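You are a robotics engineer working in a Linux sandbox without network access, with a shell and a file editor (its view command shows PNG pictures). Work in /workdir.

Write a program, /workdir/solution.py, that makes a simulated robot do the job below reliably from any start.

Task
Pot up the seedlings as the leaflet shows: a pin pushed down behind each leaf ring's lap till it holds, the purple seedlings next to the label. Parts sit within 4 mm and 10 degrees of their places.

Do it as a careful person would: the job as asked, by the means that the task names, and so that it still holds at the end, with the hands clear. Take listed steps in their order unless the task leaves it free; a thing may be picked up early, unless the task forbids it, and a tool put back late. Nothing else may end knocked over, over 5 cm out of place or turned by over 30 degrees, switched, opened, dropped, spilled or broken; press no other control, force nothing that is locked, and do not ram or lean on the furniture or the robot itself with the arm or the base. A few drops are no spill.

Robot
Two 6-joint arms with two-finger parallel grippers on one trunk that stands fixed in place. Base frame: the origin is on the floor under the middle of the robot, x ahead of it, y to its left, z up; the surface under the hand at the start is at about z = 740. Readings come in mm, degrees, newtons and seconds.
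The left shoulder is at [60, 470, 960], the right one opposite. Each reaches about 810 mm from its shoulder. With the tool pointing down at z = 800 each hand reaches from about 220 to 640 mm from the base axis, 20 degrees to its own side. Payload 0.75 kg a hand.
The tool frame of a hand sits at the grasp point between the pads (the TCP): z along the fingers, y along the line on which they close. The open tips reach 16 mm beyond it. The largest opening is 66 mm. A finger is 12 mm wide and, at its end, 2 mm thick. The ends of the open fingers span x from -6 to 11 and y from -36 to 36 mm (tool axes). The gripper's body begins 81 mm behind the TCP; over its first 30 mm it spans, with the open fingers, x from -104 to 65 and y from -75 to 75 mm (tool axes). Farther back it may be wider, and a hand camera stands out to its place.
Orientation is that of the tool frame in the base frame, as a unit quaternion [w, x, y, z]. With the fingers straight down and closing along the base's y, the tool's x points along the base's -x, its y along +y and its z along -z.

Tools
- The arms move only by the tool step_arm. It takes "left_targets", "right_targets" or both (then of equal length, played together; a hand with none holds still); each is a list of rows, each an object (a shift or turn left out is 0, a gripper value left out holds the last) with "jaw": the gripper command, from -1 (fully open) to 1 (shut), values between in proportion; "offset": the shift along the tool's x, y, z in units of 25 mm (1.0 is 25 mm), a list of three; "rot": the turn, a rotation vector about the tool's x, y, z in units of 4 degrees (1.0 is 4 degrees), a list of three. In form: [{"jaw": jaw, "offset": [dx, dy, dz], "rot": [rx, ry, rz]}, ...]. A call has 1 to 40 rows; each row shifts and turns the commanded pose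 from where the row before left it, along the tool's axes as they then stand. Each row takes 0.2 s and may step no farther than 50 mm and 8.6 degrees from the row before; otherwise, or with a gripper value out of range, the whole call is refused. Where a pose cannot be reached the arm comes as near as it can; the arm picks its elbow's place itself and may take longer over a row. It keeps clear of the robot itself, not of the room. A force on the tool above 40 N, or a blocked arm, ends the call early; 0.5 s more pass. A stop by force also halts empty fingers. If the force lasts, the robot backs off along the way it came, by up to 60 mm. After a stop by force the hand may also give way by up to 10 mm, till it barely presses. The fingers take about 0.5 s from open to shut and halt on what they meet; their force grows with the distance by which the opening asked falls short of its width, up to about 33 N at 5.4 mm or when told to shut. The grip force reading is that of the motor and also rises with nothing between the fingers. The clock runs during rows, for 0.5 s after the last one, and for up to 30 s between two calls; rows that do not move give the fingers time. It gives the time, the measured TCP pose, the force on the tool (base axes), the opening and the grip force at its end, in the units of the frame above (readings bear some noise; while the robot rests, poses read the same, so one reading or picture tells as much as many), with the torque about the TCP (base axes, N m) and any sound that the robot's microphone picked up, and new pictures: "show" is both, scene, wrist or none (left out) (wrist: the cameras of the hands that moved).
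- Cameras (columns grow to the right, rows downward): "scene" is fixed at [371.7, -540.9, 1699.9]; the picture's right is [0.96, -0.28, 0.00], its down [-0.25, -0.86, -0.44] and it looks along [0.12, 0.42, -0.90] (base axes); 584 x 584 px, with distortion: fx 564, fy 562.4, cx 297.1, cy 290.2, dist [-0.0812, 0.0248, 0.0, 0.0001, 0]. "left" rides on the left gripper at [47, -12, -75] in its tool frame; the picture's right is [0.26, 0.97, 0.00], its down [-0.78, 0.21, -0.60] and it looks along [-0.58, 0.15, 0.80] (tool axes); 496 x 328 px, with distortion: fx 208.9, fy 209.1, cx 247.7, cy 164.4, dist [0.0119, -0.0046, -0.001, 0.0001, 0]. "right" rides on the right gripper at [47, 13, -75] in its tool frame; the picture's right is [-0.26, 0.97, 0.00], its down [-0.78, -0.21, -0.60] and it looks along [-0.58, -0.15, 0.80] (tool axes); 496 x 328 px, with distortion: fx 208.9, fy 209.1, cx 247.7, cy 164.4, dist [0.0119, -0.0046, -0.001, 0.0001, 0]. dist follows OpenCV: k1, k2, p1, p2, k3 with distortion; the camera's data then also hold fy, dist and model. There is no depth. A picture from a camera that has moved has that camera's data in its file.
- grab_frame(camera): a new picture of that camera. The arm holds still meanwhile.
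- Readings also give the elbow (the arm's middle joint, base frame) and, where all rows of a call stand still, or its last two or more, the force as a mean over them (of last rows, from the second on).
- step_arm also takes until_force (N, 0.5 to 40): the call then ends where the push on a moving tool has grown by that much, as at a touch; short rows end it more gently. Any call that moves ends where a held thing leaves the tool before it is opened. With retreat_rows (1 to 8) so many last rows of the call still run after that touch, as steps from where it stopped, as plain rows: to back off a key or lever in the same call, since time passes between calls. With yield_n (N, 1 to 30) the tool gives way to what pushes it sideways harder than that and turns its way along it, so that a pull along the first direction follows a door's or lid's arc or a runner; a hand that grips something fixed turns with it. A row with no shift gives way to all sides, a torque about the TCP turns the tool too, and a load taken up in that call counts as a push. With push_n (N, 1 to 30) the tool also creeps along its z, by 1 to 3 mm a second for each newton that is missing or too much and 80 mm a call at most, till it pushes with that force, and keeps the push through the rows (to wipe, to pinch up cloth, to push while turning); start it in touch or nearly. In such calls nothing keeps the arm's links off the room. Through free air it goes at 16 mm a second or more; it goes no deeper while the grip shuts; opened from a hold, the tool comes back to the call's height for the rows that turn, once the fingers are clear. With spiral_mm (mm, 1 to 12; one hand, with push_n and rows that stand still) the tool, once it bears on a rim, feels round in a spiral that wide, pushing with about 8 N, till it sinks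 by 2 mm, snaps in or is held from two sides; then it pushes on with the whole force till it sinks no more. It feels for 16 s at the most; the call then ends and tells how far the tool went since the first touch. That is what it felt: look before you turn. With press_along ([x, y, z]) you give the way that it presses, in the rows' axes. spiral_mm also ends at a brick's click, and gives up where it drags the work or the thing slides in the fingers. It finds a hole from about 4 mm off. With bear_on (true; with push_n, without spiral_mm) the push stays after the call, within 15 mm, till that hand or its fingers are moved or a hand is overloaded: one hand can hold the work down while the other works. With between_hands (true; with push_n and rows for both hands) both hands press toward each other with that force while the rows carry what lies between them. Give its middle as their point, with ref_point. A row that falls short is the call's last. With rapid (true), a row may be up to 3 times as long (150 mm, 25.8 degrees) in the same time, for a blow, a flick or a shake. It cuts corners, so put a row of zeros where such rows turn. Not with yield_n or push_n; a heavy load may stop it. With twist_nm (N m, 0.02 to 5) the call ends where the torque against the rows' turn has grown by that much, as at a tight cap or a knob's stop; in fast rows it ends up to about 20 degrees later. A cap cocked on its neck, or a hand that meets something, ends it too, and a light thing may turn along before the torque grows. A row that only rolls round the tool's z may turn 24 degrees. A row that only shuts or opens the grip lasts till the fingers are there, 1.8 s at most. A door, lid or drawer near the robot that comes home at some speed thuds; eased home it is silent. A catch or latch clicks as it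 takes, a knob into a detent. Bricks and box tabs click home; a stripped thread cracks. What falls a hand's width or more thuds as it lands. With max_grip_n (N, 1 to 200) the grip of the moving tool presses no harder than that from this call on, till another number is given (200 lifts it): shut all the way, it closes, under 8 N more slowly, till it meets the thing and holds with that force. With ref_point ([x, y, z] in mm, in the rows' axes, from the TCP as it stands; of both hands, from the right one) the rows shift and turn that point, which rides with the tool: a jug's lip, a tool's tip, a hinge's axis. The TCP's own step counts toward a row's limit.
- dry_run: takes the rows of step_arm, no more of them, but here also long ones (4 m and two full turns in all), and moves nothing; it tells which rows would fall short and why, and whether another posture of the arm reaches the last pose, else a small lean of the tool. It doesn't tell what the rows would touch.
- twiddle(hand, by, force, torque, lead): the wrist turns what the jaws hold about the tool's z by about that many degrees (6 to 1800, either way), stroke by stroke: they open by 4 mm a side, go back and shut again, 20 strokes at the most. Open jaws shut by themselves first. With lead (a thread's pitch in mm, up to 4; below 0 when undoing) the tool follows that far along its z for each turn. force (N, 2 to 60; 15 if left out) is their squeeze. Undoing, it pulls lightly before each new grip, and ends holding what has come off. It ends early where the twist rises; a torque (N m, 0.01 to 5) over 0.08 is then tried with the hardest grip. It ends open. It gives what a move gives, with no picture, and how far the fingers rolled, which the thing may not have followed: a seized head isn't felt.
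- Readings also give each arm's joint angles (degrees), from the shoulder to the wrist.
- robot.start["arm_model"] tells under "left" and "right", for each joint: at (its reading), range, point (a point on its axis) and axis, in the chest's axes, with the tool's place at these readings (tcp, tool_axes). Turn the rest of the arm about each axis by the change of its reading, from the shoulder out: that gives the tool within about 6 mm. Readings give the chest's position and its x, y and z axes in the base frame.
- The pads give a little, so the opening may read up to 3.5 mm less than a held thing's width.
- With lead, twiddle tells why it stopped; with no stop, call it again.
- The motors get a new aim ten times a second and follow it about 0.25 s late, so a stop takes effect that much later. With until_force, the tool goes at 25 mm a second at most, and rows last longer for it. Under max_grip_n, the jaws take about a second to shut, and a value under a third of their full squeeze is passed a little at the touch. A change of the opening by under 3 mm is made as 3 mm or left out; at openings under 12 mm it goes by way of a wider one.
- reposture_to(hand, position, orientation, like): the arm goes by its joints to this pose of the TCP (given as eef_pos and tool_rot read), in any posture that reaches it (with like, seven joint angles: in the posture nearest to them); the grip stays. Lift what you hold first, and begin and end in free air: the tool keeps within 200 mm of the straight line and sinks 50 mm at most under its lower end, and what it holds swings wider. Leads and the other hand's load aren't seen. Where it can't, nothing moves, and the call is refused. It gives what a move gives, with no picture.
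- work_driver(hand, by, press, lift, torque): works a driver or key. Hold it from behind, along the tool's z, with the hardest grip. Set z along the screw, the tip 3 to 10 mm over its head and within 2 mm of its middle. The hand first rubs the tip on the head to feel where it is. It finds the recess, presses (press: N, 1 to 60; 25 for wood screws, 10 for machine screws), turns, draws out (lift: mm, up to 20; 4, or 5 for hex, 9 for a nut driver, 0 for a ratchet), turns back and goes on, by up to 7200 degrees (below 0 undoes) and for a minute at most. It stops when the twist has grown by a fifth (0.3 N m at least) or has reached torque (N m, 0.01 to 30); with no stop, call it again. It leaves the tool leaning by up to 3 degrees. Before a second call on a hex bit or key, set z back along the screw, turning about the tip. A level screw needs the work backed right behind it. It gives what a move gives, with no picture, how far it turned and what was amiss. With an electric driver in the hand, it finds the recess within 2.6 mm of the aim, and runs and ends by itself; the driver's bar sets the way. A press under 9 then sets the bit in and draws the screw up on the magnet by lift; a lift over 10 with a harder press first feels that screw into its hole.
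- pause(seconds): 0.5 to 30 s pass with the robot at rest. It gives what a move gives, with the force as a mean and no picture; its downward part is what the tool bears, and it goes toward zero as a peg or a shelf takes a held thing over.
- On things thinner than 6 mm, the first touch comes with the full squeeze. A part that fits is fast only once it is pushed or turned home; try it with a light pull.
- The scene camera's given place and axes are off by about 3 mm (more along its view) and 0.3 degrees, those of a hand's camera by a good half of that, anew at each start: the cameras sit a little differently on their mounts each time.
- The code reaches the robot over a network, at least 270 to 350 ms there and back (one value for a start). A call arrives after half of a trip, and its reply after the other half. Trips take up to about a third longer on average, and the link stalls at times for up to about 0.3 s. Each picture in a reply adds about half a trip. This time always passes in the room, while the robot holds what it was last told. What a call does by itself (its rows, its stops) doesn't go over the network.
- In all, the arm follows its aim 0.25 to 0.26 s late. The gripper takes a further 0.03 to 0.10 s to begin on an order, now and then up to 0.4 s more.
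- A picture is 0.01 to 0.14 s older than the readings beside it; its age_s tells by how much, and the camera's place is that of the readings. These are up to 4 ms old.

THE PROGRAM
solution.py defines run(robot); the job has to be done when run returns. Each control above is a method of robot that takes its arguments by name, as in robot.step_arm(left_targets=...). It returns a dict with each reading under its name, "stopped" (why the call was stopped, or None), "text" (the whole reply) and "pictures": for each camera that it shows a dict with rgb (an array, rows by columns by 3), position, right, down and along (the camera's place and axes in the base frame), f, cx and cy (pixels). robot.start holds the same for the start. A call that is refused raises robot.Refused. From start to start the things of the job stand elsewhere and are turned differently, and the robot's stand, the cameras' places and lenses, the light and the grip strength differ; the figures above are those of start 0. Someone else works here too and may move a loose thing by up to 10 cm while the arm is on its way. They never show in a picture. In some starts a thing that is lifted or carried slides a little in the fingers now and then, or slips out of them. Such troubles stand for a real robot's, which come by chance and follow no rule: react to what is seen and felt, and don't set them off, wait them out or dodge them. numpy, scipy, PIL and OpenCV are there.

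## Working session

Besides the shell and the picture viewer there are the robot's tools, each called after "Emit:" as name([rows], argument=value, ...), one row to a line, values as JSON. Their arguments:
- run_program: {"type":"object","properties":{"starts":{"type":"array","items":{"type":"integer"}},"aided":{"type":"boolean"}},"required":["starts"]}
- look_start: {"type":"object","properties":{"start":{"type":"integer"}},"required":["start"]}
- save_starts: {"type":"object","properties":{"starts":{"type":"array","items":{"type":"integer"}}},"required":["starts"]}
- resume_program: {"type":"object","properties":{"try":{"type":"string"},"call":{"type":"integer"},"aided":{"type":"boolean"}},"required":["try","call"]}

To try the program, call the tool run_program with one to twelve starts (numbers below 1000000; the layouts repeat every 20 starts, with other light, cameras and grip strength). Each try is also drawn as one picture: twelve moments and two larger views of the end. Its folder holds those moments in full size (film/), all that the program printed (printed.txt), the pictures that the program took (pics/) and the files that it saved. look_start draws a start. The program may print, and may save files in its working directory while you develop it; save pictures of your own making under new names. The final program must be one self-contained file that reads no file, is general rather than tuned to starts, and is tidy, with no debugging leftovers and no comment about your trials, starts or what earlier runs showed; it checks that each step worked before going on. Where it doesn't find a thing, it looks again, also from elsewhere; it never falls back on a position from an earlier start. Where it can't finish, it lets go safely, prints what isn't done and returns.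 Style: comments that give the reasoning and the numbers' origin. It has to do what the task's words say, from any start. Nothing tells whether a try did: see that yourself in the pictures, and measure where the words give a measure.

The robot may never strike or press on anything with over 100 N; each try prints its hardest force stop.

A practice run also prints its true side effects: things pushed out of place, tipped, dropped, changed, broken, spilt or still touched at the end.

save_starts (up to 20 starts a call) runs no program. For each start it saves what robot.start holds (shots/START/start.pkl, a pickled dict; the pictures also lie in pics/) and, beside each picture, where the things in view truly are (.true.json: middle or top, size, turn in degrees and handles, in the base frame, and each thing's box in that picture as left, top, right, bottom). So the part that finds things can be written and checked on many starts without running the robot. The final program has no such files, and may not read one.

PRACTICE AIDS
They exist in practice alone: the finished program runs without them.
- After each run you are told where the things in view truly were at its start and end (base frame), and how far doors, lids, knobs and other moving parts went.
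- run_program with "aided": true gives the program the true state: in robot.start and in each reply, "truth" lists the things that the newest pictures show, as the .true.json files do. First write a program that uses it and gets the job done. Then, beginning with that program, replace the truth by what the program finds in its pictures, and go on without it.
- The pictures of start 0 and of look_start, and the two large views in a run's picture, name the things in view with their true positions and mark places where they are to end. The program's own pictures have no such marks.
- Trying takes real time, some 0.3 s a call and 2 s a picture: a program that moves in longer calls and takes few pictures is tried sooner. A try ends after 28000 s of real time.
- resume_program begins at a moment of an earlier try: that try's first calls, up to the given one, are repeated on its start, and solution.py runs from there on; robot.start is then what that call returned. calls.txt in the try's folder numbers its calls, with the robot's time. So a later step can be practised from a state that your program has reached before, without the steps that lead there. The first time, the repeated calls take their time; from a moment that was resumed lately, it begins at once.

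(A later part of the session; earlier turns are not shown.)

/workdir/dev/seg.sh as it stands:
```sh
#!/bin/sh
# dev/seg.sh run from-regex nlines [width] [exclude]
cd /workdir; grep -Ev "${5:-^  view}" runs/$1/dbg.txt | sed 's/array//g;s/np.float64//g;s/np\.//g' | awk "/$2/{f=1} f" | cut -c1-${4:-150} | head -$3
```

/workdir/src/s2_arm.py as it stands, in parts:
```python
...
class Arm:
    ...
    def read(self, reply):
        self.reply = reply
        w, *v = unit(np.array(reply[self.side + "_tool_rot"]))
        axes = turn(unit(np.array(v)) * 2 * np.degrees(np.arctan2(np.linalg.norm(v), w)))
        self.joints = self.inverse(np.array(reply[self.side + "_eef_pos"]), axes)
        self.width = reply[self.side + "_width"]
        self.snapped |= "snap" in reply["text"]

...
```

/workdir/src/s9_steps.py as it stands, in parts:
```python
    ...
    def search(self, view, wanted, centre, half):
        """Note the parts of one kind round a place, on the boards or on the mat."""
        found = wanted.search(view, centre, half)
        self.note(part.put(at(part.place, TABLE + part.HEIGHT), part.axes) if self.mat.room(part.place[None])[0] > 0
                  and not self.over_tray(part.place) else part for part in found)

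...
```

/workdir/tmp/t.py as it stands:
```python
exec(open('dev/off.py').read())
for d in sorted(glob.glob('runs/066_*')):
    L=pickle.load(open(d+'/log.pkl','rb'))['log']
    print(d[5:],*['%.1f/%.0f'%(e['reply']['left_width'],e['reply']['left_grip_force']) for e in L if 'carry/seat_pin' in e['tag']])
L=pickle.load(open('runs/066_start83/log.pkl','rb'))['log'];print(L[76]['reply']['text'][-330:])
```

Emit:
run_program(starts=[84,85,86,87,88,89,90,91,92,93], aided=true)

```text
start 84: the program ran to its end; ended at 745 s after 220 calls; force stops 0; side effects: none; picture: runs/070_start84/film.png
truly, at the start (base frame, mm): black potting tray middle [436.0, 53.0, 757.0], turned -99.0 degrees; rolled leaf ring middle [341.0, 435.0, 765.0], turned -81.0 degrees; green plug seedling middle [316.0, -167.0, 789.0], turned -86.0 degrees; rolled leaf ring middle [334.0, 360.0, 765.0], turned -136.0 degrees; green plug seedling middle [436.0, -239.0, 789.0], turned -86.0 degrees; rolled leaf ring middle [425.0, 426.0, 765.0], turned -36.0 degrees; green plug seedling middle [327.0, -326.0, 789.0], turned -86.0 degrees; rolled leaf ring middle [416.0, 350.0, 765.0], turned -91.0 degrees; purple plug seedling middle [431.0, -159.0, 789.0], turned -86.0 degrees; rolled leaf ring middle [507.0, 421.0, 765.0], turned -116.0 degrees; purple plug seedling middle [321.0, -247.0, 789.0], turned -86.0 degrees; rolled leaf ring middle [499.0, 341.0, 765.0], turned -61.0 degrees; purple plug seedling middle [441.0, -336.0, 789.0], turned 143.0 degrees; yellow row label middle [525.0, -213.0, 789.0], turned -86.0 degrees; palm rib pin middle [329.0, 281.0, 768.0], turned 175.0 degrees; palm rib pin middle [373.0, 277.0, 768.0], turned 175.0 degrees
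truly, at the end (base frame, mm): black potting tray middle [388.0, 70.0, 757.0], turned -178.0 degrees; rolled leaf ring middle [390.0, 48.0, 771.0], turned -180.0 degrees; green plug seedling middle [316.0, -167.0, 789.0], turned -86.0 degrees; rolled leaf ring middle [388.0, 118.0, 771.0], turned -178.0 degrees; green plug seedling middle [436.0, -239.0, 789.0], turned -86.0 degrees; rolled leaf ring middle [444.0, 187.0, 757.0], turned 1.0 degrees; green plug seedling middle [327.0, -326.0, 789.0], turned -86.0 degrees; rolled leaf ring middle [319.0, 45.0, 771.0], turned -178.0 degrees; purple plug seedling middle [431.0, -159.0, 789.0], turned -86.0 degrees; rolled leaf ring middle [318.0, 114.0, 771.0], turned -179.0 degrees; purple plug seedling middle [321.0, -247.0, 789.0], turned -86.0 degrees; rolled leaf ring middle [460.0, 50.0, 771.0], turned -179.0 degrees; purple plug seedling middle [441.0, -336.0, 789.0], turned 143.0 degrees; yellow row label middle [525.0, -213.0, 789.0], turned -86.0 degrees; parts board middle [454.0, 355.0, 786.0], turned -96.0 degrees; parts board middle [406.0, -241.0, 754.0], turned -86.0 degrees
ring 2: the ring is no longer in the hand
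ring 6: no ring is seen
ring 6: no ring is seen
ring 6: no ring is seen
ring 6: no ring is seen
ring 6: no ring is seen
ring 6: no ring is seen
Giving up: no ring is seen
Not done: ring 6, pin 1, pin 2, pin 3, pin 4, pin 5, pin 6, seedling 1, seedling 2, seedling 3, seedling 4, seedling 5, seedling 6, label 1, last look 1

start 85: the program ran to its end; ended at 1607 s after 604 calls; force stops 0; side effects: none; picture: runs/070_start85/film.png
truly, at the start (base frame, mm): black potting tray middle [521.0, 111.0, 757.0], turned -88.0 degrees; rolled leaf ring middle [385.0, 466.0, 765.0], turned -75.0 degrees; green plug seedling middle [413.0, -126.0, 789.0], turned -97.0 degrees; rolled leaf ring middle [385.0, 391.0, 765.0], turned -130.0 degrees; green plug seedling middle [518.0, -218.0, 789.0], turned -97.0 degrees; rolled leaf ring middle [469.0, 464.0, 765.0], turned -30.0 degrees; green plug seedling middle [395.0, -304.0, 789.0], turned 26.0 degrees; rolled leaf ring middle [468.0, 388.0, 765.0], turned -85.0 degrees; purple plug seedling middle [527.0, -139.0, 789.0], turned -97.0 degrees; rolled leaf ring middle [551.0, 467.0, 765.0], turned -110.0 degrees; purple plug seedling middle [404.0, -205.0, 789.0], turned -97.0 degrees; rolled leaf ring middle [551.0, 386.0, 765.0], turned -55.0 degrees; purple plug seedling middle [509.0, -298.0, 789.0], turned -97.0 degrees; yellow row label middle [611.0, -209.0, 789.0], turned -97.0 degrees; parts board middle [488.0, -215.0, 754.0], turned -97.0 degrees
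truly, at the end (base frame, mm): black potting tray middle [442.0, 119.0, 757.0], turned -177.0 degrees; rolled leaf ring middle [509.0, 169.0, 771.0], turned 180.0 degrees; green plug seedling middle [439.0, 164.0, 795.0], turned -177.0 degrees; rolled leaf ring middle [439.0, 167.0, 771.0], turned -177.0 degrees; green plug seedling middle [370.0, 161.0, 795.0], turned -177.0 degrees; rolled leaf ring middle [443.0, 98.0, 771.0], turned -177.0 degrees; green plug seedling middle [509.0, 167.0, 795.0], turned -177.0 degrees; rolled leaf ring middle [373.0, 94.0, 771.0], turned -178.0 degrees; purple plug seedling middle [512.0, 97.0, 795.0], turned -179.0 degrees; rolled leaf ring middle [369.0, 164.0, 771.0], turned -175.0 degrees; purple plug seedling middle [373.0, 91.0, 795.0], turned -177.0 degrees; rolled leaf ring middle [512.0, 100.0, 771.0], turned -175.0 degrees; purple plug seedling middle [443.0, 94.0, 795.0], turned -177.0 degrees; yellow row label middle [446.0, 43.0, 795.0], turned 3.0 degrees; palm rib pin middle [442.0, 115.0, 786.0], turned -162.0 degrees; palm rib pin middle [509.0, 187.0, 786.0], turned -153.0 degrees
ring 2: the ring is no longer in the hand
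ring 3: the ring is no longer in the hand
pin 1: the ring sits 1.6 mm and 8 degrees off
All six seedlings are potted up, and the label is in.

start 86: the program ran to its end; ended at 1461 s after 546 calls; force stops 0; side effects: none; picture: runs/070_start86/film.png
truly, at the start (base frame, mm): black potting tray middle [520.0, 96.0, 757.0], turned -80.0 degrees; rolled leaf ring middle [431.0, 454.0, 765.0], turned -76.0 degrees; green plug seedling middle [449.0, -136.0, 789.0], turned -88.0 degrees; rolled leaf ring middle [431.0, 379.0, 765.0], turned -131.0 degrees; green plug seedling middle [567.0, -212.0, 789.0], turned -88.0 degrees; rolled leaf ring middle [516.0, 452.0, 765.0], turned -31.0 degrees; green plug seedling middle [435.0, -279.0, 789.0], turned -177.0 degrees; rolled leaf ring middle [514.0, 376.0, 765.0], turned -86.0 degrees; purple plug seedling middle [564.0, -132.0, 789.0], turned -88.0 degrees; rolled leaf ring middle [598.0, 454.0, 765.0], turned -111.0 degrees; purple plug seedling middle [452.0, -216.0, 789.0], turned -88.0 degrees; rolled leaf ring middle [597.0, 374.0, 765.0], turned -56.0 degrees; purple plug seedling middle [570.0, -292.0, 789.0], turned -88.0 degrees; yellow row label middle [657.0, -188.0, 789.0], turned -88.0 degrees; parts board middle [537.0, -213.0, 754.0], turned -88.0 degrees; parts board middle [551.0, 384.0, 786.0], turned -91.0 degrees
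truly, at the end (base frame, mm): black potting tray middle [477.0, 122.0, 757.0], turned -177.0 degrees; rolled leaf ring middle [548.0, 102.0, 771.0], turned -179.0 degrees; green plug seedling middle [475.0, 167.0, 795.0], turned -177.0 degrees; rolled leaf ring middle [544.0, 172.0, 771.0], turned -175.0 degrees; green plug seedling middle [404.0, 164.0, 795.0], turned -177.0 degrees; rolled leaf ring middle [477.0, 99.0, 771.0], turned 180.0 degrees; green plug seedling middle [544.0, 170.0, 795.0], turned -178.0 degrees; rolled leaf ring middle [408.0, 97.0, 771.0], turned -177.0 degrees; purple plug seedling middle [547.0, 100.0, 795.0], turned -178.0 degrees; rolled leaf ring middle [475.0, 168.0, 771.0], turned 180.0 degrees; purple plug seedling middle [407.0, 94.0, 795.0], turned -177.0 degrees; rolled leaf ring middle [404.0, 167.0, 771.0], turned -177.0 degrees; purple plug seedling middle [478.0, 97.0, 795.0], turned -177.0 degrees; yellow row label middle [480.0, 46.0, 795.0], turned 1.0 degrees; palm rib pin middle [477.0, 117.0, 786.0], turned -155.0 degrees; palm rib pin middle [543.0, 190.0, 786.0], turned -157.0 degrees
All six seedlings are potted up, and the label is in.

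start 87: the program ran to its end; ended at 1579 s after 605 calls; force stops 0; side effects: none; picture: runs/070_start87/film.png
truly, at the start (base frame, mm): black potting tray middle [519.0, 131.0, 757.0], turned -92.0 degrees; rolled leaf ring middle [364.0, 513.0, 765.0], turned -73.0 degrees; green plug seedling middle [395.0, -65.0, 789.0], turned -90.0 degrees; rolled leaf ring middle [368.0, 438.0, 765.0], turned -128.0 degrees; green plug seedling middle [510.0, -145.0, 789.0], turned -90.0 degrees; rolled leaf ring middle [449.0, 515.0, 765.0], turned -28.0 degrees; green plug seedling middle [395.0, -225.0, 789.0], turned -90.0 degrees; rolled leaf ring middle [450.0, 439.0, 765.0], turned -83.0 degrees; purple plug seedling middle [524.0, -83.0, 789.0], turned -62.0 degrees; rolled leaf ring middle [530.0, 521.0, 765.0], turned -108.0 degrees; purple plug seedling middle [395.0, -145.0, 789.0], turned -90.0 degrees; purple plug seedling middle [510.0, -225.0, 789.0], turned -90.0 degrees; yellow row label middle [601.0, -125.0, 789.0], turned -90.0 degrees; parts board middle [480.0, -145.0, 754.0], turned -90.0 degrees; parts board middle [487.0, 449.0, 786.0], turned -88.0 degrees
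truly, at the end (base frame, mm): black potting tray middle [433.0, 145.0, 757.0], turned -178.0 degrees; rolled leaf ring middle [501.0, 194.0, 771.0], turned -178.0 degrees; green plug seedling middle [432.0, 191.0, 795.0], turned -177.0 degrees; rolled leaf ring middle [431.0, 193.0, 771.0], turned -176.0 degrees; green plug seedling middle [361.0, 188.0, 795.0], turned -176.0 degrees; rolled leaf ring middle [433.0, 123.0, 771.0], turned -178.0 degrees; green plug seedling middle [502.0, 191.0, 795.0], turned -177.0 degrees; rolled leaf ring middle [364.0, 121.0, 771.0], turned -179.0 degrees; purple plug seedling middle [504.0, 123.0, 795.0], turned -178.0 degrees; rolled leaf ring middle [361.0, 190.0, 771.0], turned 178.0 degrees; purple plug seedling middle [363.0, 118.0, 795.0], turned -177.0 degrees; rolled leaf ring middle [504.0, 125.0, 771.0], turned -179.0 degrees; purple plug seedling middle [434.0, 120.0, 795.0], turned -179.0 degrees; yellow row label middle [436.0, 70.0, 795.0], turned 1.0 degrees; palm rib pin middle [433.0, 141.0, 786.0], turned -153.0 degrees; palm rib pin middle [500.0, 212.0, 786.0], turned -159.0 degrees
ring 5: the ring is no longer in the hand
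All six seedlings are potted up, and the label is in.

start 88: the program ran to its end; ended at 1537 s after 591 calls; force stops 0; side effects: none; picture: runs/070_start88/film.png
truly, at the start (base frame, mm): black potting tray middle [530.0, -12.0, 757.0], turned -101.0 degrees; rolled leaf ring middle [361.0, 370.0, 765.0], turned -77.0 degrees; green plug seedling middle [399.0, -222.0, 789.0], turned -95.0 degrees; rolled leaf ring middle [359.0, 294.0, 765.0], turned -132.0 degrees; green plug seedling middle [506.0, -313.0, 789.0], turned -95.0 degrees; rolled leaf ring middle [445.0, 366.0, 765.0], turned -32.0 degrees; green plug seedling middle [384.0, -382.0, 789.0], turned -95.0 degrees; rolled leaf ring middle [442.0, 290.0, 765.0], turned -87.0 degrees; purple plug seedling middle [522.0, -254.0, 789.0], turned -95.0 degrees; rolled leaf ring middle [527.0, 366.0, 765.0], turned -112.0 degrees; purple plug seedling middle [392.0, -302.0, 789.0], turned -95.0 degrees; rolled leaf ring middle [525.0, 286.0, 765.0], turned -57.0 degrees; purple plug seedling middle [499.0, -393.0, 789.0], turned -95.0 degrees; yellow row label middle [599.0, -301.0, 789.0], turned -95.0 degrees; palm rib pin middle [359.0, 215.0, 768.0], turned 178.0 degrees; parts board middle [476.0, -310.0, 754.0], turned -95.0 degrees
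truly, at the end (base frame, mm): black potting tray middle [428.0, 69.0, 757.0], turned -179.0 degrees; rolled leaf ring middle [426.0, 116.0, 771.0], turned -180.0 degrees; green plug seedling middle [497.0, 116.0, 795.0], turned 180.0 degrees; rolled leaf ring middle [498.0, 118.0, 771.0], turned -180.0 degrees; green plug seedling middle [357.0, 113.0, 795.0], turned -178.0 degrees; rolled leaf ring middle [358.0, 46.0, 771.0], turned -177.0 degrees; green plug seedling middle [427.0, 114.0, 795.0], turned -179.0 degrees; rolled leaf ring middle [499.0, 48.0, 771.0], turned 176.0 degrees; purple plug seedling middle [359.0, 43.0, 795.0], turned -179.0 degrees; rolled leaf ring middle [357.0, 115.0, 771.0], turned -176.0 degrees; purple plug seedling middle [500.0, 45.0, 795.0], turned -179.0 degrees; rolled leaf ring middle [428.0, 47.0, 771.0], turned 180.0 degrees; purple plug seedling middle [428.0, 45.0, 795.0], turned 179.0 degrees; yellow row label middle [429.0, -5.0, 795.0], turned 1.0 degrees; palm rib pin middle [429.0, 65.0, 786.0], turned -138.0 degrees; palm rib pin middle [500.0, 66.0, 786.0], turned -150.0 degrees
ring 1: the ring is no longer where it was
All six seedlings are potted up, and the label is in.

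start 89: the program ran to its end; ended at 1507 s after 570 calls; force stops 0; side effects: none; picture: runs/070_start89/film.png
truly, at the start (base frame, mm): black potting tray middle [477.0, 104.0, 757.0], turned -100.0 degrees; rolled leaf ring middle [320.0, 481.0, 765.0], turned -74.0 degrees; green plug seedling middle [345.0, -115.0, 789.0], turned -90.0 degrees; rolled leaf ring middle [322.0, 405.0, 765.0], turned -129.0 degrees; green plug seedling middle [460.0, -195.0, 789.0], turned -90.0 degrees; rolled leaf ring middle [404.0, 481.0, 765.0], turned -29.0 degrees; green plug seedling middle [345.0, -275.0, 789.0], turned -90.0 degrees; rolled leaf ring middle [405.0, 405.0, 765.0], turned -84.0 degrees; purple plug seedling middle [460.0, -115.0, 789.0], turned -90.0 degrees; rolled leaf ring middle [486.0, 486.0, 765.0], turned -109.0 degrees; purple plug seedling middle [345.0, -195.0, 789.0], turned -90.0 degrees; rolled leaf ring middle [488.0, 406.0, 765.0], turned -54.0 degrees; purple plug seedling middle [460.0, -275.0, 789.0], turned -90.0 degrees; yellow row label middle [551.0, -175.0, 789.0], turned -90.0 degrees; palm rib pin middle [326.0, 326.0, 768.0], turned -179.0 degrees; palm rib pin middle [370.0, 327.0, 768.0], turned -179.0 degrees
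truly, at the end (base frame, mm): black potting tray middle [382.0, 81.0, 757.0], turned -179.0 degrees; rolled leaf ring middle [451.0, 129.0, 771.0], turned 176.0 degrees; green plug seedling middle [381.0, 126.0, 795.0], turned -178.0 degrees; rolled leaf ring middle [381.0, 128.0, 771.0], turned -176.0 degrees; green plug seedling middle [311.0, 125.0, 795.0], turned -178.0 degrees; rolled leaf ring middle [382.0, 59.0, 771.0], turned -178.0 degrees; green plug seedling middle [451.0, 126.0, 795.0], turned -178.0 degrees; rolled leaf ring middle [312.0, 58.0, 771.0], turned 179.0 degrees; purple plug seedling middle [452.0, 57.0, 795.0], turned -179.0 degrees; rolled leaf ring middle [311.0, 128.0, 771.0], turned 178.0 degrees; purple plug seedling middle [312.0, 56.0, 795.0], turned -179.0 degrees; rolled leaf ring middle [452.0, 60.0, 771.0], turned 173.0 degrees; purple plug seedling middle [382.0, 56.0, 795.0], turned -179.0 degrees; yellow row label middle [382.0, 6.0, 795.0], turned 1.0 degrees; palm rib pin middle [381.0, 77.0, 786.0], turned -144.0 degrees; palm rib pin middle [455.0, 78.0, 786.0], turned -158.0 degrees
ring 6: the ring is no longer in the hand
All six seedlings are potted up, and the label is in.

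start 90: the program ran to its end; ended at 1064 s after 432 calls; force stops 0; side effects: none; picture: runs/070_start90/film.png
truly, at the start (base frame, mm): black potting tray middle [408.0, 19.0, 757.0], turned -91.0 degrees; rolled leaf ring middle [282.0, 391.0, 765.0], turned -81.0 degrees; green plug seedling middle [281.0, -239.0, 789.0], turned -83.0 degrees; rolled leaf ring middle [274.0, 316.0, 765.0], turned -136.0 degrees; green plug seedling middle [405.0, -305.0, 789.0], turned -83.0 degrees; rolled leaf ring middle [365.0, 380.0, 765.0], turned -36.0 degrees; green plug seedling middle [287.0, -411.0, 789.0], turned -171.0 degrees; rolled leaf ring middle [356.0, 305.0, 765.0], turned -91.0 degrees; purple plug seedling middle [395.0, -225.0, 789.0], turned -83.0 degrees; rolled leaf ring middle [447.0, 374.0, 765.0], turned -116.0 degrees; purple plug seedling middle [291.0, -319.0, 789.0], turned -83.0 degrees; rolled leaf ring middle [439.0, 294.0, 765.0], turned -61.0 degrees; purple plug seedling middle [415.0, -384.0, 789.0], turned -83.0 degrees; yellow row label middle [493.0, -273.0, 789.0], turned -83.0 degrees; palm rib pin middle [268.0, 237.0, 768.0], turned 174.0 degrees; palm rib pin middle [311.0, 232.0, 768.0], turned 174.0 degrees
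truly, at the end (base frame, mm): black potting tray middle [338.0, 25.0, 757.0], turned -179.0 degrees; green plug seedling middle [281.0, -239.0, 789.0], turned -83.0 degrees; rolled leaf ring middle [336.0, 72.0, 772.0], turned -177.0 degrees; green plug seedling middle [405.0, -305.0, 789.0], turned -83.0 degrees; rolled leaf ring middle [338.0, 2.0, 771.0], turned -179.0 degrees; green plug seedling middle [287.0, -411.0, 789.0], turned -171.0 degrees; rolled leaf ring middle [268.0, 2.0, 771.0], turned -180.0 degrees; purple plug seedling middle [395.0, -225.0, 789.0], turned -83.0 degrees; rolled leaf ring middle [267.0, 71.0, 771.0], turned -179.0 degrees; purple plug seedling middle [291.0, -319.0, 789.0], turned -83.0 degrees; rolled leaf ring middle [407.0, 4.0, 771.0], turned -179.0 degrees; purple plug seedling middle [415.0, -384.0, 789.0], turned -83.0 degrees; yellow row label middle [493.0, -273.0, 789.0], turned -83.0 degrees; palm rib pin middle [407.0, 22.0, 786.0], turned -142.0 degrees; palm rib pin middle [399.0, 90.0, 820.0], turned 134.0 degrees; parts board middle [375.0, -308.0, 754.0], turned -83.0 degrees
pin 6: the pin is no longer in the hand
pin 6: no pin is found
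pin 6: the pin is no longer in the hand
pin 6: the pin is no longer in the hand
pin 6: no pin is found
pin 6: the pin is no longer in the hand
Giving up: the pin is no longer in the hand
Not done: pin 6, seedling 1, seedling 2, seedling 3, seedling 4, seedling 5, seedling 6, label 1, last look 1

start 91: the program ran to its end; ended at 1552 s after 587 calls; force stops 0; side effects: none; picture: runs/070_start91/film.png
truly, at the start (base frame, mm): black potting tray middle [437.0, -2.0, 757.0], turned -97.0 degrees; rolled leaf ring middle [326.0, 367.0, 765.0], turned -75.0 degrees; green plug seedling middle [336.0, -233.0, 789.0], turned -80.0 degrees; rolled leaf ring middle [326.0, 291.0, 765.0], turned -130.0 degrees; green plug seedling middle [464.0, -291.0, 789.0], turned -80.0 degrees; rolled leaf ring middle [410.0, 365.0, 765.0], turned -30.0 degrees; green plug seedling middle [365.0, -391.0, 789.0], turned -80.0 degrees; rolled leaf ring middle [409.0, 289.0, 765.0], turned -85.0 degrees; purple plug seedling middle [449.0, -213.0, 789.0], turned -80.0 degrees; rolled leaf ring middle [492.0, 368.0, 765.0], turned -110.0 degrees; purple plug seedling middle [351.0, -312.0, 789.0], turned -80.0 degrees; rolled leaf ring middle [492.0, 288.0, 765.0], turned -55.0 degrees; purple plug seedling middle [478.0, -370.0, 789.0], turned -80.0 degrees; yellow row label middle [549.0, -255.0, 789.0], turned -80.0 degrees; parts board middle [434.0, -297.0, 754.0], turned -80.0 degrees; parts board middle [446.0, 297.0, 786.0], turned -90.0 degrees
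truly, at the end (base frame, mm): black potting tray middle [375.0, 68.0, 757.0], turned -178.0 degrees; rolled leaf ring middle [444.0, 117.0, 771.0], turned -176.0 degrees; green plug seedling middle [444.0, 116.0, 795.0], turned -177.0 degrees; rolled leaf ring middle [372.0, 115.0, 771.0], turned -180.0 degrees; green plug seedling middle [304.0, 111.0, 795.0], turned -178.0 degrees; rolled leaf ring middle [375.0, 46.0, 771.0], turned -179.0 degrees; green plug seedling middle [374.0, 113.0, 795.0], turned -178.0 degrees; rolled leaf ring middle [306.0, 44.0, 771.0], turned -179.0 degrees; purple plug seedling middle [445.0, 46.0, 795.0], turned -178.0 degrees; rolled leaf ring middle [304.0, 113.0, 771.0], turned -178.0 degrees; purple plug seedling middle [306.0, 43.0, 795.0], turned -179.0 degrees; rolled leaf ring middle [445.0, 48.0, 771.0], turned -179.0 degrees; purple plug seedling middle [375.0, 44.0, 795.0], turned -178.0 degrees; yellow row label middle [378.0, -6.0, 795.0], turned 2.0 degrees; palm rib pin middle [375.0, 64.0, 787.0], turned -133.0 degrees; palm rib pin middle [445.0, 66.0, 786.0], turned -137.0 degrees
ring 1: the ring is no longer in the hand
All six seedlings are potted up, and the label is in.

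start 92: the program ran to its end; ended at 1527 s after 574 calls; force stops 0; side effects: none; picture: runs/070_start92/film.png
truly, at the start (base frame, mm): black potting tray middle [480.0, 97.0, 757.0], turned -74.0 degrees; rolled leaf ring middle [366.0, 470.0, 765.0], turned -74.0 degrees; green plug seedling middle [386.0, -106.0, 789.0], turned 162.0 degrees; rolled leaf ring middle [368.0, 394.0, 765.0], turned -129.0 degrees; green plug seedling middle [507.0, -204.0, 789.0], turned -94.0 degrees; rolled leaf ring middle [451.0, 469.0, 765.0], turned -29.0 degrees; green plug seedling middle [386.0, -275.0, 789.0], turned -94.0 degrees; rolled leaf ring middle [450.0, 393.0, 765.0], turned -84.0 degrees; purple plug seedling middle [513.0, -124.0, 789.0], turned -94.0 degrees; rolled leaf ring middle [532.0, 473.0, 765.0], turned -109.0 degrees; purple plug seedling middle [392.0, -196.0, 789.0], turned -94.0 degrees; rolled leaf ring middle [533.0, 392.0, 765.0], turned -54.0 degrees; purple plug seedling middle [501.0, -284.0, 789.0], turned -94.0 degrees; yellow row label middle [599.0, -191.0, 789.0], turned -94.0 degrees; parts board middle [477.0, -202.0, 754.0], turned -94.0 degrees
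truly, at the end (base frame, mm): black potting tray middle [427.0, 101.0, 757.0], turned 180.0 degrees; rolled leaf ring middle [497.0, 148.0, 771.0], turned 176.0 degrees; green plug seedling middle [496.0, 146.0, 795.0], turned 180.0 degrees; rolled leaf ring middle [427.0, 149.0, 771.0], turned -177.0 degrees; green plug seedling middle [358.0, 147.0, 795.0], turned -178.0 degrees; rolled leaf ring middle [427.0, 78.0, 771.0], turned 179.0 degrees; green plug seedling middle [427.0, 147.0, 795.0], turned -180.0 degrees; rolled leaf ring middle [357.0, 78.0, 771.0], turned 178.0 degrees; purple plug seedling middle [427.0, 76.0, 795.0], turned -179.0 degrees; rolled leaf ring middle [357.0, 149.0, 771.0], turned -176.0 degrees; purple plug seedling middle [498.0, 76.0, 795.0], turned 180.0 degrees; rolled leaf ring middle [497.0, 79.0, 771.0], turned 179.0 degrees; purple plug seedling middle [358.0, 75.0, 795.0], turned -179.0 degrees; yellow row label middle [427.0, 26.0, 795.0], turned -1.0 degrees; palm rib pin middle [427.0, 96.0, 786.0], turned -156.0 degrees; palm rib pin middle [497.0, 96.0, 787.0], turned -163.0 degrees
pin 3: the ring sits 1.5 mm and 7 degrees off
All six seedlings are potted up, and the label is in.

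start 93: the program ran to its end; ended at 1505 s after 586 calls; force stops 0; side effects: none; picture: runs/070_start93/film.png
truly, at the start (base frame, mm): black potting tray middle [473.0, -17.0, 757.0], turned -76.0 degrees; rolled leaf ring middle [385.0, 361.0, 765.0], turned -78.0 degrees; green plug seedling middle [388.0, -249.0, 789.0], turned 59.0 degrees; rolled leaf ring middle [381.0, 285.0, 765.0], turned -133.0 degrees; green plug seedling middle [501.0, -313.0, 789.0], turned -89.0 degrees; rolled leaf ring middle [469.0, 355.0, 765.0], turned -33.0 degrees; green plug seedling middle [388.0, -395.0, 789.0], turned -89.0 degrees; rolled leaf ring middle [464.0, 279.0, 765.0], turned -88.0 degrees; purple plug seedling middle [499.0, -233.0, 789.0], turned -89.0 degrees; rolled leaf ring middle [551.0, 354.0, 765.0], turned -113.0 degrees; purple plug seedling middle [386.0, -315.0, 789.0], turned -89.0 degrees; rolled leaf ring middle [547.0, 274.0, 765.0], turned -58.0 degrees; purple plug seedling middle [502.0, -393.0, 789.0], turned -89.0 degrees; yellow row label middle [591.0, -291.0, 789.0], turned -89.0 degrees; parts board middle [471.0, -314.0, 754.0], turned -89.0 degrees
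truly, at the end (base frame, mm): black potting tray middle [431.0, 58.0, 757.0], turned -177.0 degrees; rolled leaf ring middle [499.0, 110.0, 771.0], turned 178.0 degrees; green plug seedling middle [499.0, 108.0, 795.0], turned -176.0 degrees; rolled leaf ring middle [429.0, 107.0, 771.0], turned -178.0 degrees; green plug seedling middle [360.0, 101.0, 795.0], turned -178.0 degrees; rolled leaf ring middle [432.0, 37.0, 771.0], turned -179.0 degrees; green plug seedling middle [429.0, 103.0, 795.0], turned -178.0 degrees; rolled leaf ring middle [363.0, 33.0, 771.0], turned -178.0 degrees; purple plug seedling middle [432.0, 35.0, 795.0], turned -177.0 degrees; rolled leaf ring middle [360.0, 103.0, 771.0], turned -178.0 degrees; purple plug seedling middle [503.0, 36.0, 795.0], turned -177.0 degrees; rolled leaf ring middle [502.0, 38.0, 771.0], turned -178.0 degrees; purple plug seedling middle [363.0, 31.0, 795.0], turned -172.0 degrees; yellow row label middle [435.0, -16.0, 795.0], turned 2.0 degrees; palm rib pin middle [432.0, 55.0, 786.0], turned -138.0 degrees; palm rib pin middle [500.0, 128.0, 786.0], turned -152.0 degrees
pin 3: the pin has missed the gap behind the lap
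All six seedlings are potted up, and the label is in.
```

```bash
cd /workdir; grep -h "^tighten" runs/070*/dbg.txt | awk '{printf "%s%s ",$2,$3}'; echo; dev/seg.sh 070_start90 '## pin 5' 60 170 'trim'
```

```text
(1.4,27.6) (1.4,26.8) (1.4,27.0) (1.4,27.0) (1.4,27.0) (1.4,27.0) (1.2,33.2) (1.4,33.0) (1.4,33.3) (1.4,33.3) (1.4,32.6) (1.4,32.9) (1.5,24.0) (1.5,23.9) (1.5,24.3) (1.5,23.6) (1.5,23.4) (1.5,23.8) (1.6,33.1) (1.6,33.1) (1.2,32.7) (1.2,32.4) (1.2,32.7) (1.2,33.0) (1.3,29.8) (1.3,29.2) (1.3,28.8) (1.3,29.1) (1.3,28.5) (1.3,29.4) (1.3,28.7) (1.3,28.4) (1.3,28.9) (1.1,29.5) (1.1,29.2) (0.0,23.1) (2.5,29.8) (2.3,28.9) (2.1,28.3) (1.3,22.9) (1.4,23.3) (1.4,23.3) (1.4,23.2) (1.3,23.2) (1.4,22.8) (1.1,31.5) (1.1,32.3) (1.1,32.3) (1.3,32.1) (1.3,32.3) (1.3,32.0) (1.3,33.0) (1.3,32.4) (1.0,33.0) (1.0,32.8) (1.0,32.8) (1.0,32.7) 
## pin 5 t=746
  view 88 _follow/take/take_pin t=752
take ('pin', 'at', (([485.8, 220.6, 787.9]), 144.7, 0.0), 'true', ([491.0, 209.0, 768.0], 167.0, 0), 'lean 0', 'w', 2.5)
 STOP left stopped in row 1 (left hand): the held thing left the tool; the commanded pose is now the  [489.5  216.01 795.24] 0.0 23.2
tighten (0.0, 23.1)
  view 89 _follow/carry/seat_pin t=774
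  view 90 _follow/carry/seat_pin t=776
  view 91 _follow/carry/seat_pin t=778
carry TROUBLE the pin is no longer in the hand
FAILED pin 5 the pin is no longer in the hand
## pin 5 t=778
  view 92 _follow/take/take_pin t=783
take TROUBLE the pin is no longer where it was
  view 93 _follow/look_at/see_board t=787
see_board [394.81 305.76  -7.95]
  view 94 _follow/take/take_pin t=792
  view 95 _follow/take/take_pin t=795
take TROUBLE the pin is no longer where it was
  view 96 _follow/look_at/see_board t=799
see_board [394.52 306.18  -7.91]
  view 97 _follow/take/take_pin t=804
  view 98 _follow/let_go/take t=815
take TROUBLE the fingers have missed the pin
  view 99 _follow/look_at/see_board t=819
see_board [395.03 305.84  -7.93]
  view 100 _follow/take/take_pin t=824
take TROUBLE the pin is no longer where it was
  view 101 _follow/look_at/see_board t=828
see_board [395.08 305.69  -7.99]
  view 102 _follow/take/take_pin t=832
  view 103 _follow/take/take_pin t=835
  view 104 _follow/let_go/take t=847
take TROUBLE the fingers have missed the pin
  view 105 _follow/look_at/see_board t=851
see_board [395.02 306.1   -7.97]
  view 106 _follow/take/take_pin t=856
take TROUBLE the pin is no longer where it was
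FAILED pin 5 no pin is found
## pin 5 t=856
  view 107 _follow/look_at/see_board t=860
see_board [395.42 305.49  -7.97]
  view 108 _follow/take/take_pin t=864
take ('pin', 'at', (([494.6, 206.6, 787.9]), 143.6, 0.0), 'true', ([496.0, 199.0, 768.0], 165.0, 0), 'lean 0', 'w', 2.7)
tighten (2.5, 29.8)
 STOP left stopped in row 2 (left hand): the held thing left the tool; the commanded pose is now the  [498.32 203.37 800.62] 0.0 23.2
  view 109 _follow/carry/seat_pin t=887
  view 110 _follow/carry/seat_pin t=889
  view 111 _follow/carry/seat_pin t=891
carry TROUBLE the pin is no longer in the hand
FAILED pin 5 the pin is no longer in the hand
## pin 5 t=891
  view 112 _follow/take/take_pin t=896
  view 113 _follow/take/take_pin t=899
take ('pin', 'at', (([502.1, 196.6, 787.9]), 143.3, 0.0), 'true', ([505.0, 189.0, 769.0], 163.0, 0), 'lean 1', 'w', 2.5)
tighten (2.3, 28.9)
 STOP left stopped in row 4 (left hand): the held thing left the tool; the commanded pose is now the  [505.93 192.02 863.59] 0.0 22.9
  view 114 _follow/carry/seat_pin t=919
  view 115 _follow/carry/seat_pin t=922
  view 116 _follow/carry/seat_pin t=923
carry TROUBLE the pin is no longer in the hand
```

```bash
cd /workdir; for r in 84 85 87 89 91; do echo == $r; grep -B9 -A12 "FAILED ring . the ring is no longer in the hand" runs/070_start$r/dbg.txt | grep -v -e trim -e "  view" -e track_tray | sed 's/array//g' | cut -c1-190; done
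```

```text
== 84
find ('ring', None, (([422.7, 427.4, 785.8]), -35.7, 1.0), 4)
 STOP left stopped in row 4 (left hand): the held thing left the tool; the commanded pose is now the  [423.5  432.37 783.7 ] 35.3 1.8
take ('ring', 'at', (([423.1, 428.1, 783.4]), -35.4, 0.0), 'true', ([425.0, 426.0, 766.0], -35.0, 0), 'lean 0', 'w', 35.0)
carry TROUBLE the ring is no longer in the hand
FAILED ring 1 the ring is no longer in the hand
## ring 1 t=221
find ('ring', None, (([341.5, 436.1, 782.9]), 0.0, 1.3), 3)
== 85
 STOP left stopped in row 4 (left hand): the held thing left the tool; the commanded pose is now the  [468.   465.04 785.62] 36.0 2.7
 STOP left stopped in row 1 (left hand): the held thing left the tool; the commanded pose is now the  [469.3  464.94 786.  ] 36.0 0.3
take ('ring', 'at', (([469. , 462. , 784.4]), -30.3, 0.0), 'true', ([471.0, 464.0, 765.0], -29.0, 0), 'lean 0', 'w', 35.4)
carry TROUBLE the ring is no longer in the hand
FAILED ring 1 the ring is no longer in the hand
## ring 1 t=223
find ('ring', None, (([474.5, 461.9, 785.6]), -28.1, 1.1), 3)
 STOP left stopped in row 6 (left hand): the held thing left the tool; the commanded pose is now the  [475.48 466.64 782.02] 34.7 0.8
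--
find ('ring', None, (([549.5, 383.3, 787.6]), -54.3, 1.2), 2)
 STOP left stopped in row 7 (left hand): the held thing left the tool; the commanded pose is now the  [554.69 385.89 784.33] 35.0 0.1
take ('ring', 'at', (([551.4, 383.5, 784.2]), -55.2, 0.0), 'true', ([552.0, 386.0, 765.0], -54.0, 0), 'lean 4', 'w', 35.0)
carry TROUBLE the ring is no longer in the hand
FAILED ring 2 the ring is no longer in the hand
## ring 2 t=321
find ('ring', None, (([555.5, 382.1, 786.4]), -52.7, 0.7), 2)
 STOP left stopped in row 5 (left hand): the held thing left the tool; the commanded pose is now the  [556.48 386.23 781.71] 35.0 1.2
== 87
find ('ring', None, (([371.5, 437. , 784.6]), -128.4, 0.6), 2)
 STOP left stopped in row 5 (left hand): the held thing left the tool; the commanded pose is now the  [375.99 435.15 783.12] 33.1 17.6
take ('ring', 'at', (([372.8, 435.9, 783.2]), -127.8, 0.0), 'true', ([367.0, 438.0, 765.0], -127.0, 0), 'lean 0', 'w', 35.3)
carry TROUBLE the ring is no longer in the hand
FAILED ring 4 the ring is no longer in the hand
## ring 4 t=370
find ('ring', None, (([373.5, 435.5, 784. ]), -125.7, 1.2), 2)
 STOP left stopped in row 4 (left hand): the held thing left the tool; the commanded pose is now the  [379.17 435.86 781.36] 34.6 1.7
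== 89
find ('ring', None, (([319.1, 483.7, 785. ]), -74.8, 1.1), 1)
 STOP left stopped in row 4 (left hand): the held thing left the tool; the commanded pose is now the  [321.58 487.02 782.21] 43.8 2.3
take ('ring', 'at', (([319.8, 484.1, 782.4]), -73.6, 0.0), 'true', ([321.0, 481.0, 765.0], -73.0, 0), 'lean 0', 'w', 32.6)
carry TROUBLE the ring is no longer in the hand
FAILED ring 5 the ring is no longer in the hand
## ring 5 t=419
find ('ring', None, (([320.9, 482.7, 783.5]), -73.8, 1.3), 1)
 STOP left stopped in row 5 (left hand): the held thing left the tool; the commanded pose is now the  [324.6  485.96 781.72] 34.9 1.5
== 91
find ('ring', None, (([411.5, 283.2, 785.9]), -86.6, 0.9), 4)
 STOP left stopped in row 6 (left hand): the held thing left the tool; the commanded pose is now the  [414.93 283.39 784.16] 35.3 0.1
take ('ring', 'at', (([412.5, 282.3, 784.5]), -86.2, 0.0), 'true', ([408.0, 288.0, 765.0], -84.0, 0), 'lean 0', 'w', 37.8)
carry TROUBLE the ring is no longer in the hand
FAILED ring 0 the ring is no longer in the hand
## ring 0 t=190
find ('ring', None, (([415. , 280.2, 784.2]), -84.7, 1.5), 4)
 STOP left stopped in row 4 (left hand): the held thing left the tool; the commanded pose is now the  [419.07 282.23 783.5 ] 34.6 0.9
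```

```bash
cd /workdir; cat dev/t.sh; ls dev; python3 - <<'E'
import glob,re
for f in sorted(glob.glob('runs/05[0-9]*/dbg.txt')+glob.glob('runs/06*/dbg.txt')+glob.glob('runs/07*/dbg.txt')):
    L=open(f).read().split('\n');out=[]
    for i,l in enumerate(L):
        if l.startswith("take ('ring'"):
            w=re.search(r"'w', ([\d.]+)",l).group(1)
            nxt=next((m for m in L[i+1:] if m.startswith('carry')),'')
            m=re.search(r"'w', ([\d.]+)",nxt)
            out.append(w+'>'+(m.group(1) if m else 'LOST'))
    if out: print(f.split('/')[1],' '.join(out))
E
```

```text
#!/bin/sh
cd /workdir; rm -f tmp/a.png; (echo "exec(open('dev/off.py').read())"; cat) > tmp/t.py; python3 tmp/t.py 2>&1 | tail -${1:-60}
at.sh
dbg.py
e1.py
e10.py
e11.py
e12.py
e13.py
e14.py
e2.py
e20.py
e21.py
e22.py
e23.py
e24.py
e25.py
e26.py
e3.py
e4.py
e5.py
e6.py
e7.py
e8.py
e9.py
kin.py
last.sh
lib0.py
mk.sh
mont.py
off.py
pics.py
pins.py
plot.py
seg.sh
state.py
sub.py
t.sh
trayfit.py
vis0.py
yaws.py
053_start41 35.2>35.2 35.0>34.8 35.0>35.0 35.2>35.2 35.2>35.2 35.2>35.2
053_start42 34.7>34.7 34.9>34.9 34.7>34.7 34.9>34.9 34.7>34.7 34.9>34.9
053_start44 35.0>35.0 34.5>34.5 35.0>LOST 35.0>35.0 35.0>35.0 35.0>35.0 34.5>34.5
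053_start45 34.8>34.8 34.8>34.8 34.8>34.8 34.8>34.8 34.8>34.8 34.8>34.8
053_start47 34.7>34.7 34.7>34.7 34.7>34.7 34.7>34.7 34.9>34.9 34.7>34.7
053_start50 35.1>35.1 34.8>34.8 35.1>35.1 35.1>35.1 35.1>34.8 35.1>35.1
053_start54 35.0>35.0 35.0>35.0 35.2>LOST 33.8>35.0 35.0>35.0 35.0>35.0
053_start55 35.0>LOST 35.0>35.0 34.7>34.7 35.2>35.1 35.1>35.1 35.1>35.1 34.7>34.7
053_start57 34.5>34.5 34.5>34.5 34.5>34.5 34.5>34.5 34.6>34.6 34.8>34.8
053_start58 35.0>35.0 34.5>34.5 35.0>35.0 34.5>34.5 34.8>34.8 35.0>34.8
053_start66 34.6>34.6 35.0>34.6 34.3>34.3 34.6>34.6 35.0>35.0 34.3>33.9
057_start54 35.2>35.2 35.0>35.0 34.7>34.7 35.0>35.0 35.0>35.0 35.0>35.0
058_start41 35.2>35.2 35.0>35.0 35.0>35.0 35.2>35.2 35.0>34.8 34.8>34.8 35.0>35.0
059_start44 35.0>35.0 35.0>35.0 34.8>35.0 35.5>LOST 34.2>34.2 35.0>35.0 35.0>35.0
059_start48 34.8>34.8 35.0>35.0 34.5>34.5 35.0>35.0 35.2>35.0 34.5>34.8
059_start50 34.8>34.8 35.1>35.1 35.1>35.1 35.1>35.1 35.1>35.1 35.1>35.1 34.8>1.1
059_start54 35.0>35.0 35.0>35.0 35.0>35.0 34.7>34.7 35.0>35.0 35.0>35.0
059_start59 35.0>35.0 35.0>35.0 34.7>34.7 35.0>35.0 35.0>35.0 35.0>35.0
059_start60 35.0>35.3 34.9>34.9 34.8>34.7 34.8>34.8 34.8>34.8 34.7>34.7
059_start61 35.2>35.2 34.3>34.8 35.0>35.0 35.2>35.2 35.2>35.2 34.8>34.8
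059_start62 34.7>34.7 34.7>34.7 35.1>35.1 35.1>35.1 35.1>35.1 35.1>35.1
066_start74 34.9>34.9 34.7>34.7 35.0>35.0 34.7>34.7 34.7>34.7 34.7>34.7
066_start75 35.0>35.0 35.0>35.0 34.9>34.9 34.9>34.9 34.9>34.9 34.7>34.7
066_start76 35.0>35.0 35.0>35.0 35.0>35.0 35.0>35.0 35.0>35.0 35.0>35.0
066_start77 34.4>34.4 34.4>34.4 34.7>34.7 35.0>35.0 35.0>35.0 35.0>35.0
066_start78 34.6>34.6 34.6>34.6 34.6>34.6 34.6>34.9 34.9>34.9 34.9>34.9
066_start79 35.0>35.0 35.0>35.0 35.0>35.0 35.0>35.0 34.7>34.7 35.3>35.0
066_start80 34.8>34.8 34.8>34.8 34.8>34.8 34.8>34.8 34.8>34.8 34.8>34.8
066_start81 35.0>35.0 35.2>35.2 34.6>34.6 35.0>35.0 35.0>LOST 34.2>34.2 34.8>34.8
066_start82 34.6>34.6 34.8>34.8 34.8>34.8 34.8>34.8 34.8>34.8 34.8>34.8
066_start83 35.0>35.0 35.0>35.0 35.0>35.0 35.0>35.0 35.0>35.0 35.0>35.0
070_start84 34.7>34.7 35.0>LOST 35.0>35.0 35.0>35.0 35.0>35.0 35.0>35.0
070_start85 35.0>34.7 35.4>LOST 34.7>34.7 35.0>LOST 34.7>35.0 35.0>35.0 35.0>35.4 34.7>34.7 34.3>1.4
070_start86 34.8>34.8 34.8>34.8 34.8>34.8 34.8>34.8 34.8>34.8 34.8>34.8
070_start87 34.6>34.2 35.0>35.0 34.2>34.2 35.0>35.0 35.3>LOST 34.6>34.6 35.0>35.0
070_start88 34.7>34.7 34.7>34.7 34.7>34.7 34.7>34.7 34.7>34.7 34.7>34.7
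070_start89 34.9>34.9 34.9>34.9 34.9>34.9 34.9>34.9 34.9>34.9 32.6>LOST 34.9>34.9
070_start90 35.0>34.8 35.0>35.3 35.1>35.1 34.6>34.6 34.8>34.8 35.0>34.8
070_start91 37.8>LOST 34.6>34.6 35.3>35.3 35.3>35.1 34.9>34.7 35.1>34.9 35.1>35.1
070_start92 34.8>34.8 34.9>35.1 35.1>35.1 34.5>34.6 34.8>34.8 34.9>34.9 34.9>1.1
070_start93 34.9>34.9 34.9>34.9 34.9>34.9 34.9>34.9 34.9>34.9 34.9>34.9
```

```bash
cd /workdir; grep -E "^take \('pin|see_board" runs/070_start90/dbg.txt | head -8 | sed 's/array//g' | cut -c1-150; cat dev/off.py 2>/dev/null | head -50
```

```text
  view 58 _follow/look_at/see_board t=428
  view 59 _follow/look_at/see_board t=431
  view 60 _follow/look_at/see_board t=434
see_board [381.65 318.47  -5.62]
take ('pin', 'at', (([265.8, 240.2, 787.9]), 127.1, 0.0), 'true', ([268.0, 237.0, 768.0], 173.0, 3), 'lean 0', 'w', 2.3)
take ('pin', 'at', (([310.6, 235.3, 787.9]), 131.8, 0.0), 'true', ([312.0, 232.0, 768.0], 174.0, 3), 'lean 0', 'w', 1.9)
take ('pin', 'at', (([353.4, 231.5, 787.9]), 136.2, 0.0), 'true', ([355.0, 228.0, 768.0], 174.0, 2), 'lean 2', 'w', 1.7)
take ('pin', 'at', (([398.2, 227.7, 787.9]), 139.3, 0.0), 'true', ([400.0, 222.0, 768.0], 174.0, 2), 'lean 0', 'w', 1.5)
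"""offline helpers: load the source parts and saved views"""
import glob,pickle,json,sys,numpy as np,cv2
open('/workdir/tmp/all.py','w').write(''.join(open(f).read() for f in sorted(glob.glob('/workdir/src/s*.py'))))
exec(compile(open('/workdir/tmp/all.py').read(),'/workdir/tmp/all.py','exec'))
class FakeRobot:
    def __init__(s,start): s.start=pickle.load(open(f'/workdir/shots/{start%20}/start.pkl','rb')) if isinstance(start,int) else start
def truth(start):
    out={}
    for c in('scene','left','right'):
        for t in json.load(open(f'/workdir/shots/{start%20}/pics/000_{c}.true.json'))['things']: out[(t['name'],tuple(t['centre']))]=t
    return list(out.values())
def pic(fn):
    c=json.load(open(fn+'.json'));c['rgb']=cv2.imread(fn+'.png')[...,::-1].copy();c['position']=np.array(c['position']);return c
def load(arm,fn,width=66): return View(arm,{'pictures':{arm.side:pic(fn)},arm.side+'_width':width})
def draw(view,fit=None,pts=(),sc=2,crop=None,gain=1,text=None,mask=False):
    im=np.clip(view.rgb[...,::-1]*gain,0,255).astype(np.uint8)
    if mask: im[view.free<.5,0]=160
    im=cv2.resize(im,None,fx=sc,fy=sc,interpolation=cv2.INTER_CUBIC)
    def dot(u,col):
        if np.abs(u).max()<3000: cv2.circle(im,(int(round(((u[0]+.5)*sc-.5)*16)),int(round(((u[1]+.5)*sc-.5)*16))),17,col,-1,cv2.LINE_AA,4)
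    for f in (fit if isinstance(fit,list) else [fit] if fit else []):
        for u,h,s in zip(view.project(np.concatenate([c.points for c in f.curves])),f.hit,f.seen):
            if s: dot(u,(255,255,0) if h else (0,0,255))
    for P in pts:
        for u in view.project(np.atleast_2d(P)): dot(u,(255,0,255))
    if crop: im=im[int(crop[1]*sc):int(crop[3]*sc),int(crop[0]*sc):int(crop[2]*sc)].copy()
    if text is not None: cv2.putText(im,str(text),(3,14),0,.5,(0,255,255))
    return im
def sheet(ims,cols,fn='/workdir/tmp/a.png'):
    h=max(i.shape[0] for i in ims);w=max(i.shape[1] for i in ims)
    ims=[cv2.copyMakeBorder(i,0,h-i.shape[0],0,w-i.shape[1],0) for i in ims]
    while len(ims)%cols: ims.append(np.zeros_like(ims[0]))
    cv2.imwrite(fn,np.vstack([np.hstack(ims[i:i+cols]) for i in range(0,len(ims),cols)]))
np.set_printoptions(precision=2,suppress=True,linewidth=170)
def view_of(arm,reply): arm.read(reply);return View(arm)
def views_of(run,side,tag=None):
    d=pickle.load(open(f'/workdir/runs/{run}/log.pkl','rb'));arm=Arm(FakeRobot(d['start']),side)
    L=[l for l in d['log'] if l['side']==side];V=[view_of(arm,l['reply']) for l in L]
    for v,l in zip(V,L): v.log=l
    calibrate_mount(arm,V)
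    return arm,[v for v in V if tag in(None,v.log['tag'])]

def calibrated(st,side):
    t=[t for t in truth(st) if 'tray' in t['name']][0];pose=np.array([*t['centre'][:2],t['yaw']])
    arm,V=views_of(f'010_start{st}',side);S=[(v,fit_tray(v,pose,True)) for v in V if v.log['tag']=='tray']
    p,_=calibrate(arm,[s for s in S if s[1]][:7]);arm.error[6:8]+=pose[:2]-p[:2];[v.correct() for v in V];return arm,V

class Run:
    """views of a run with the calibration they had then"""
    def __init__(s,name):
```

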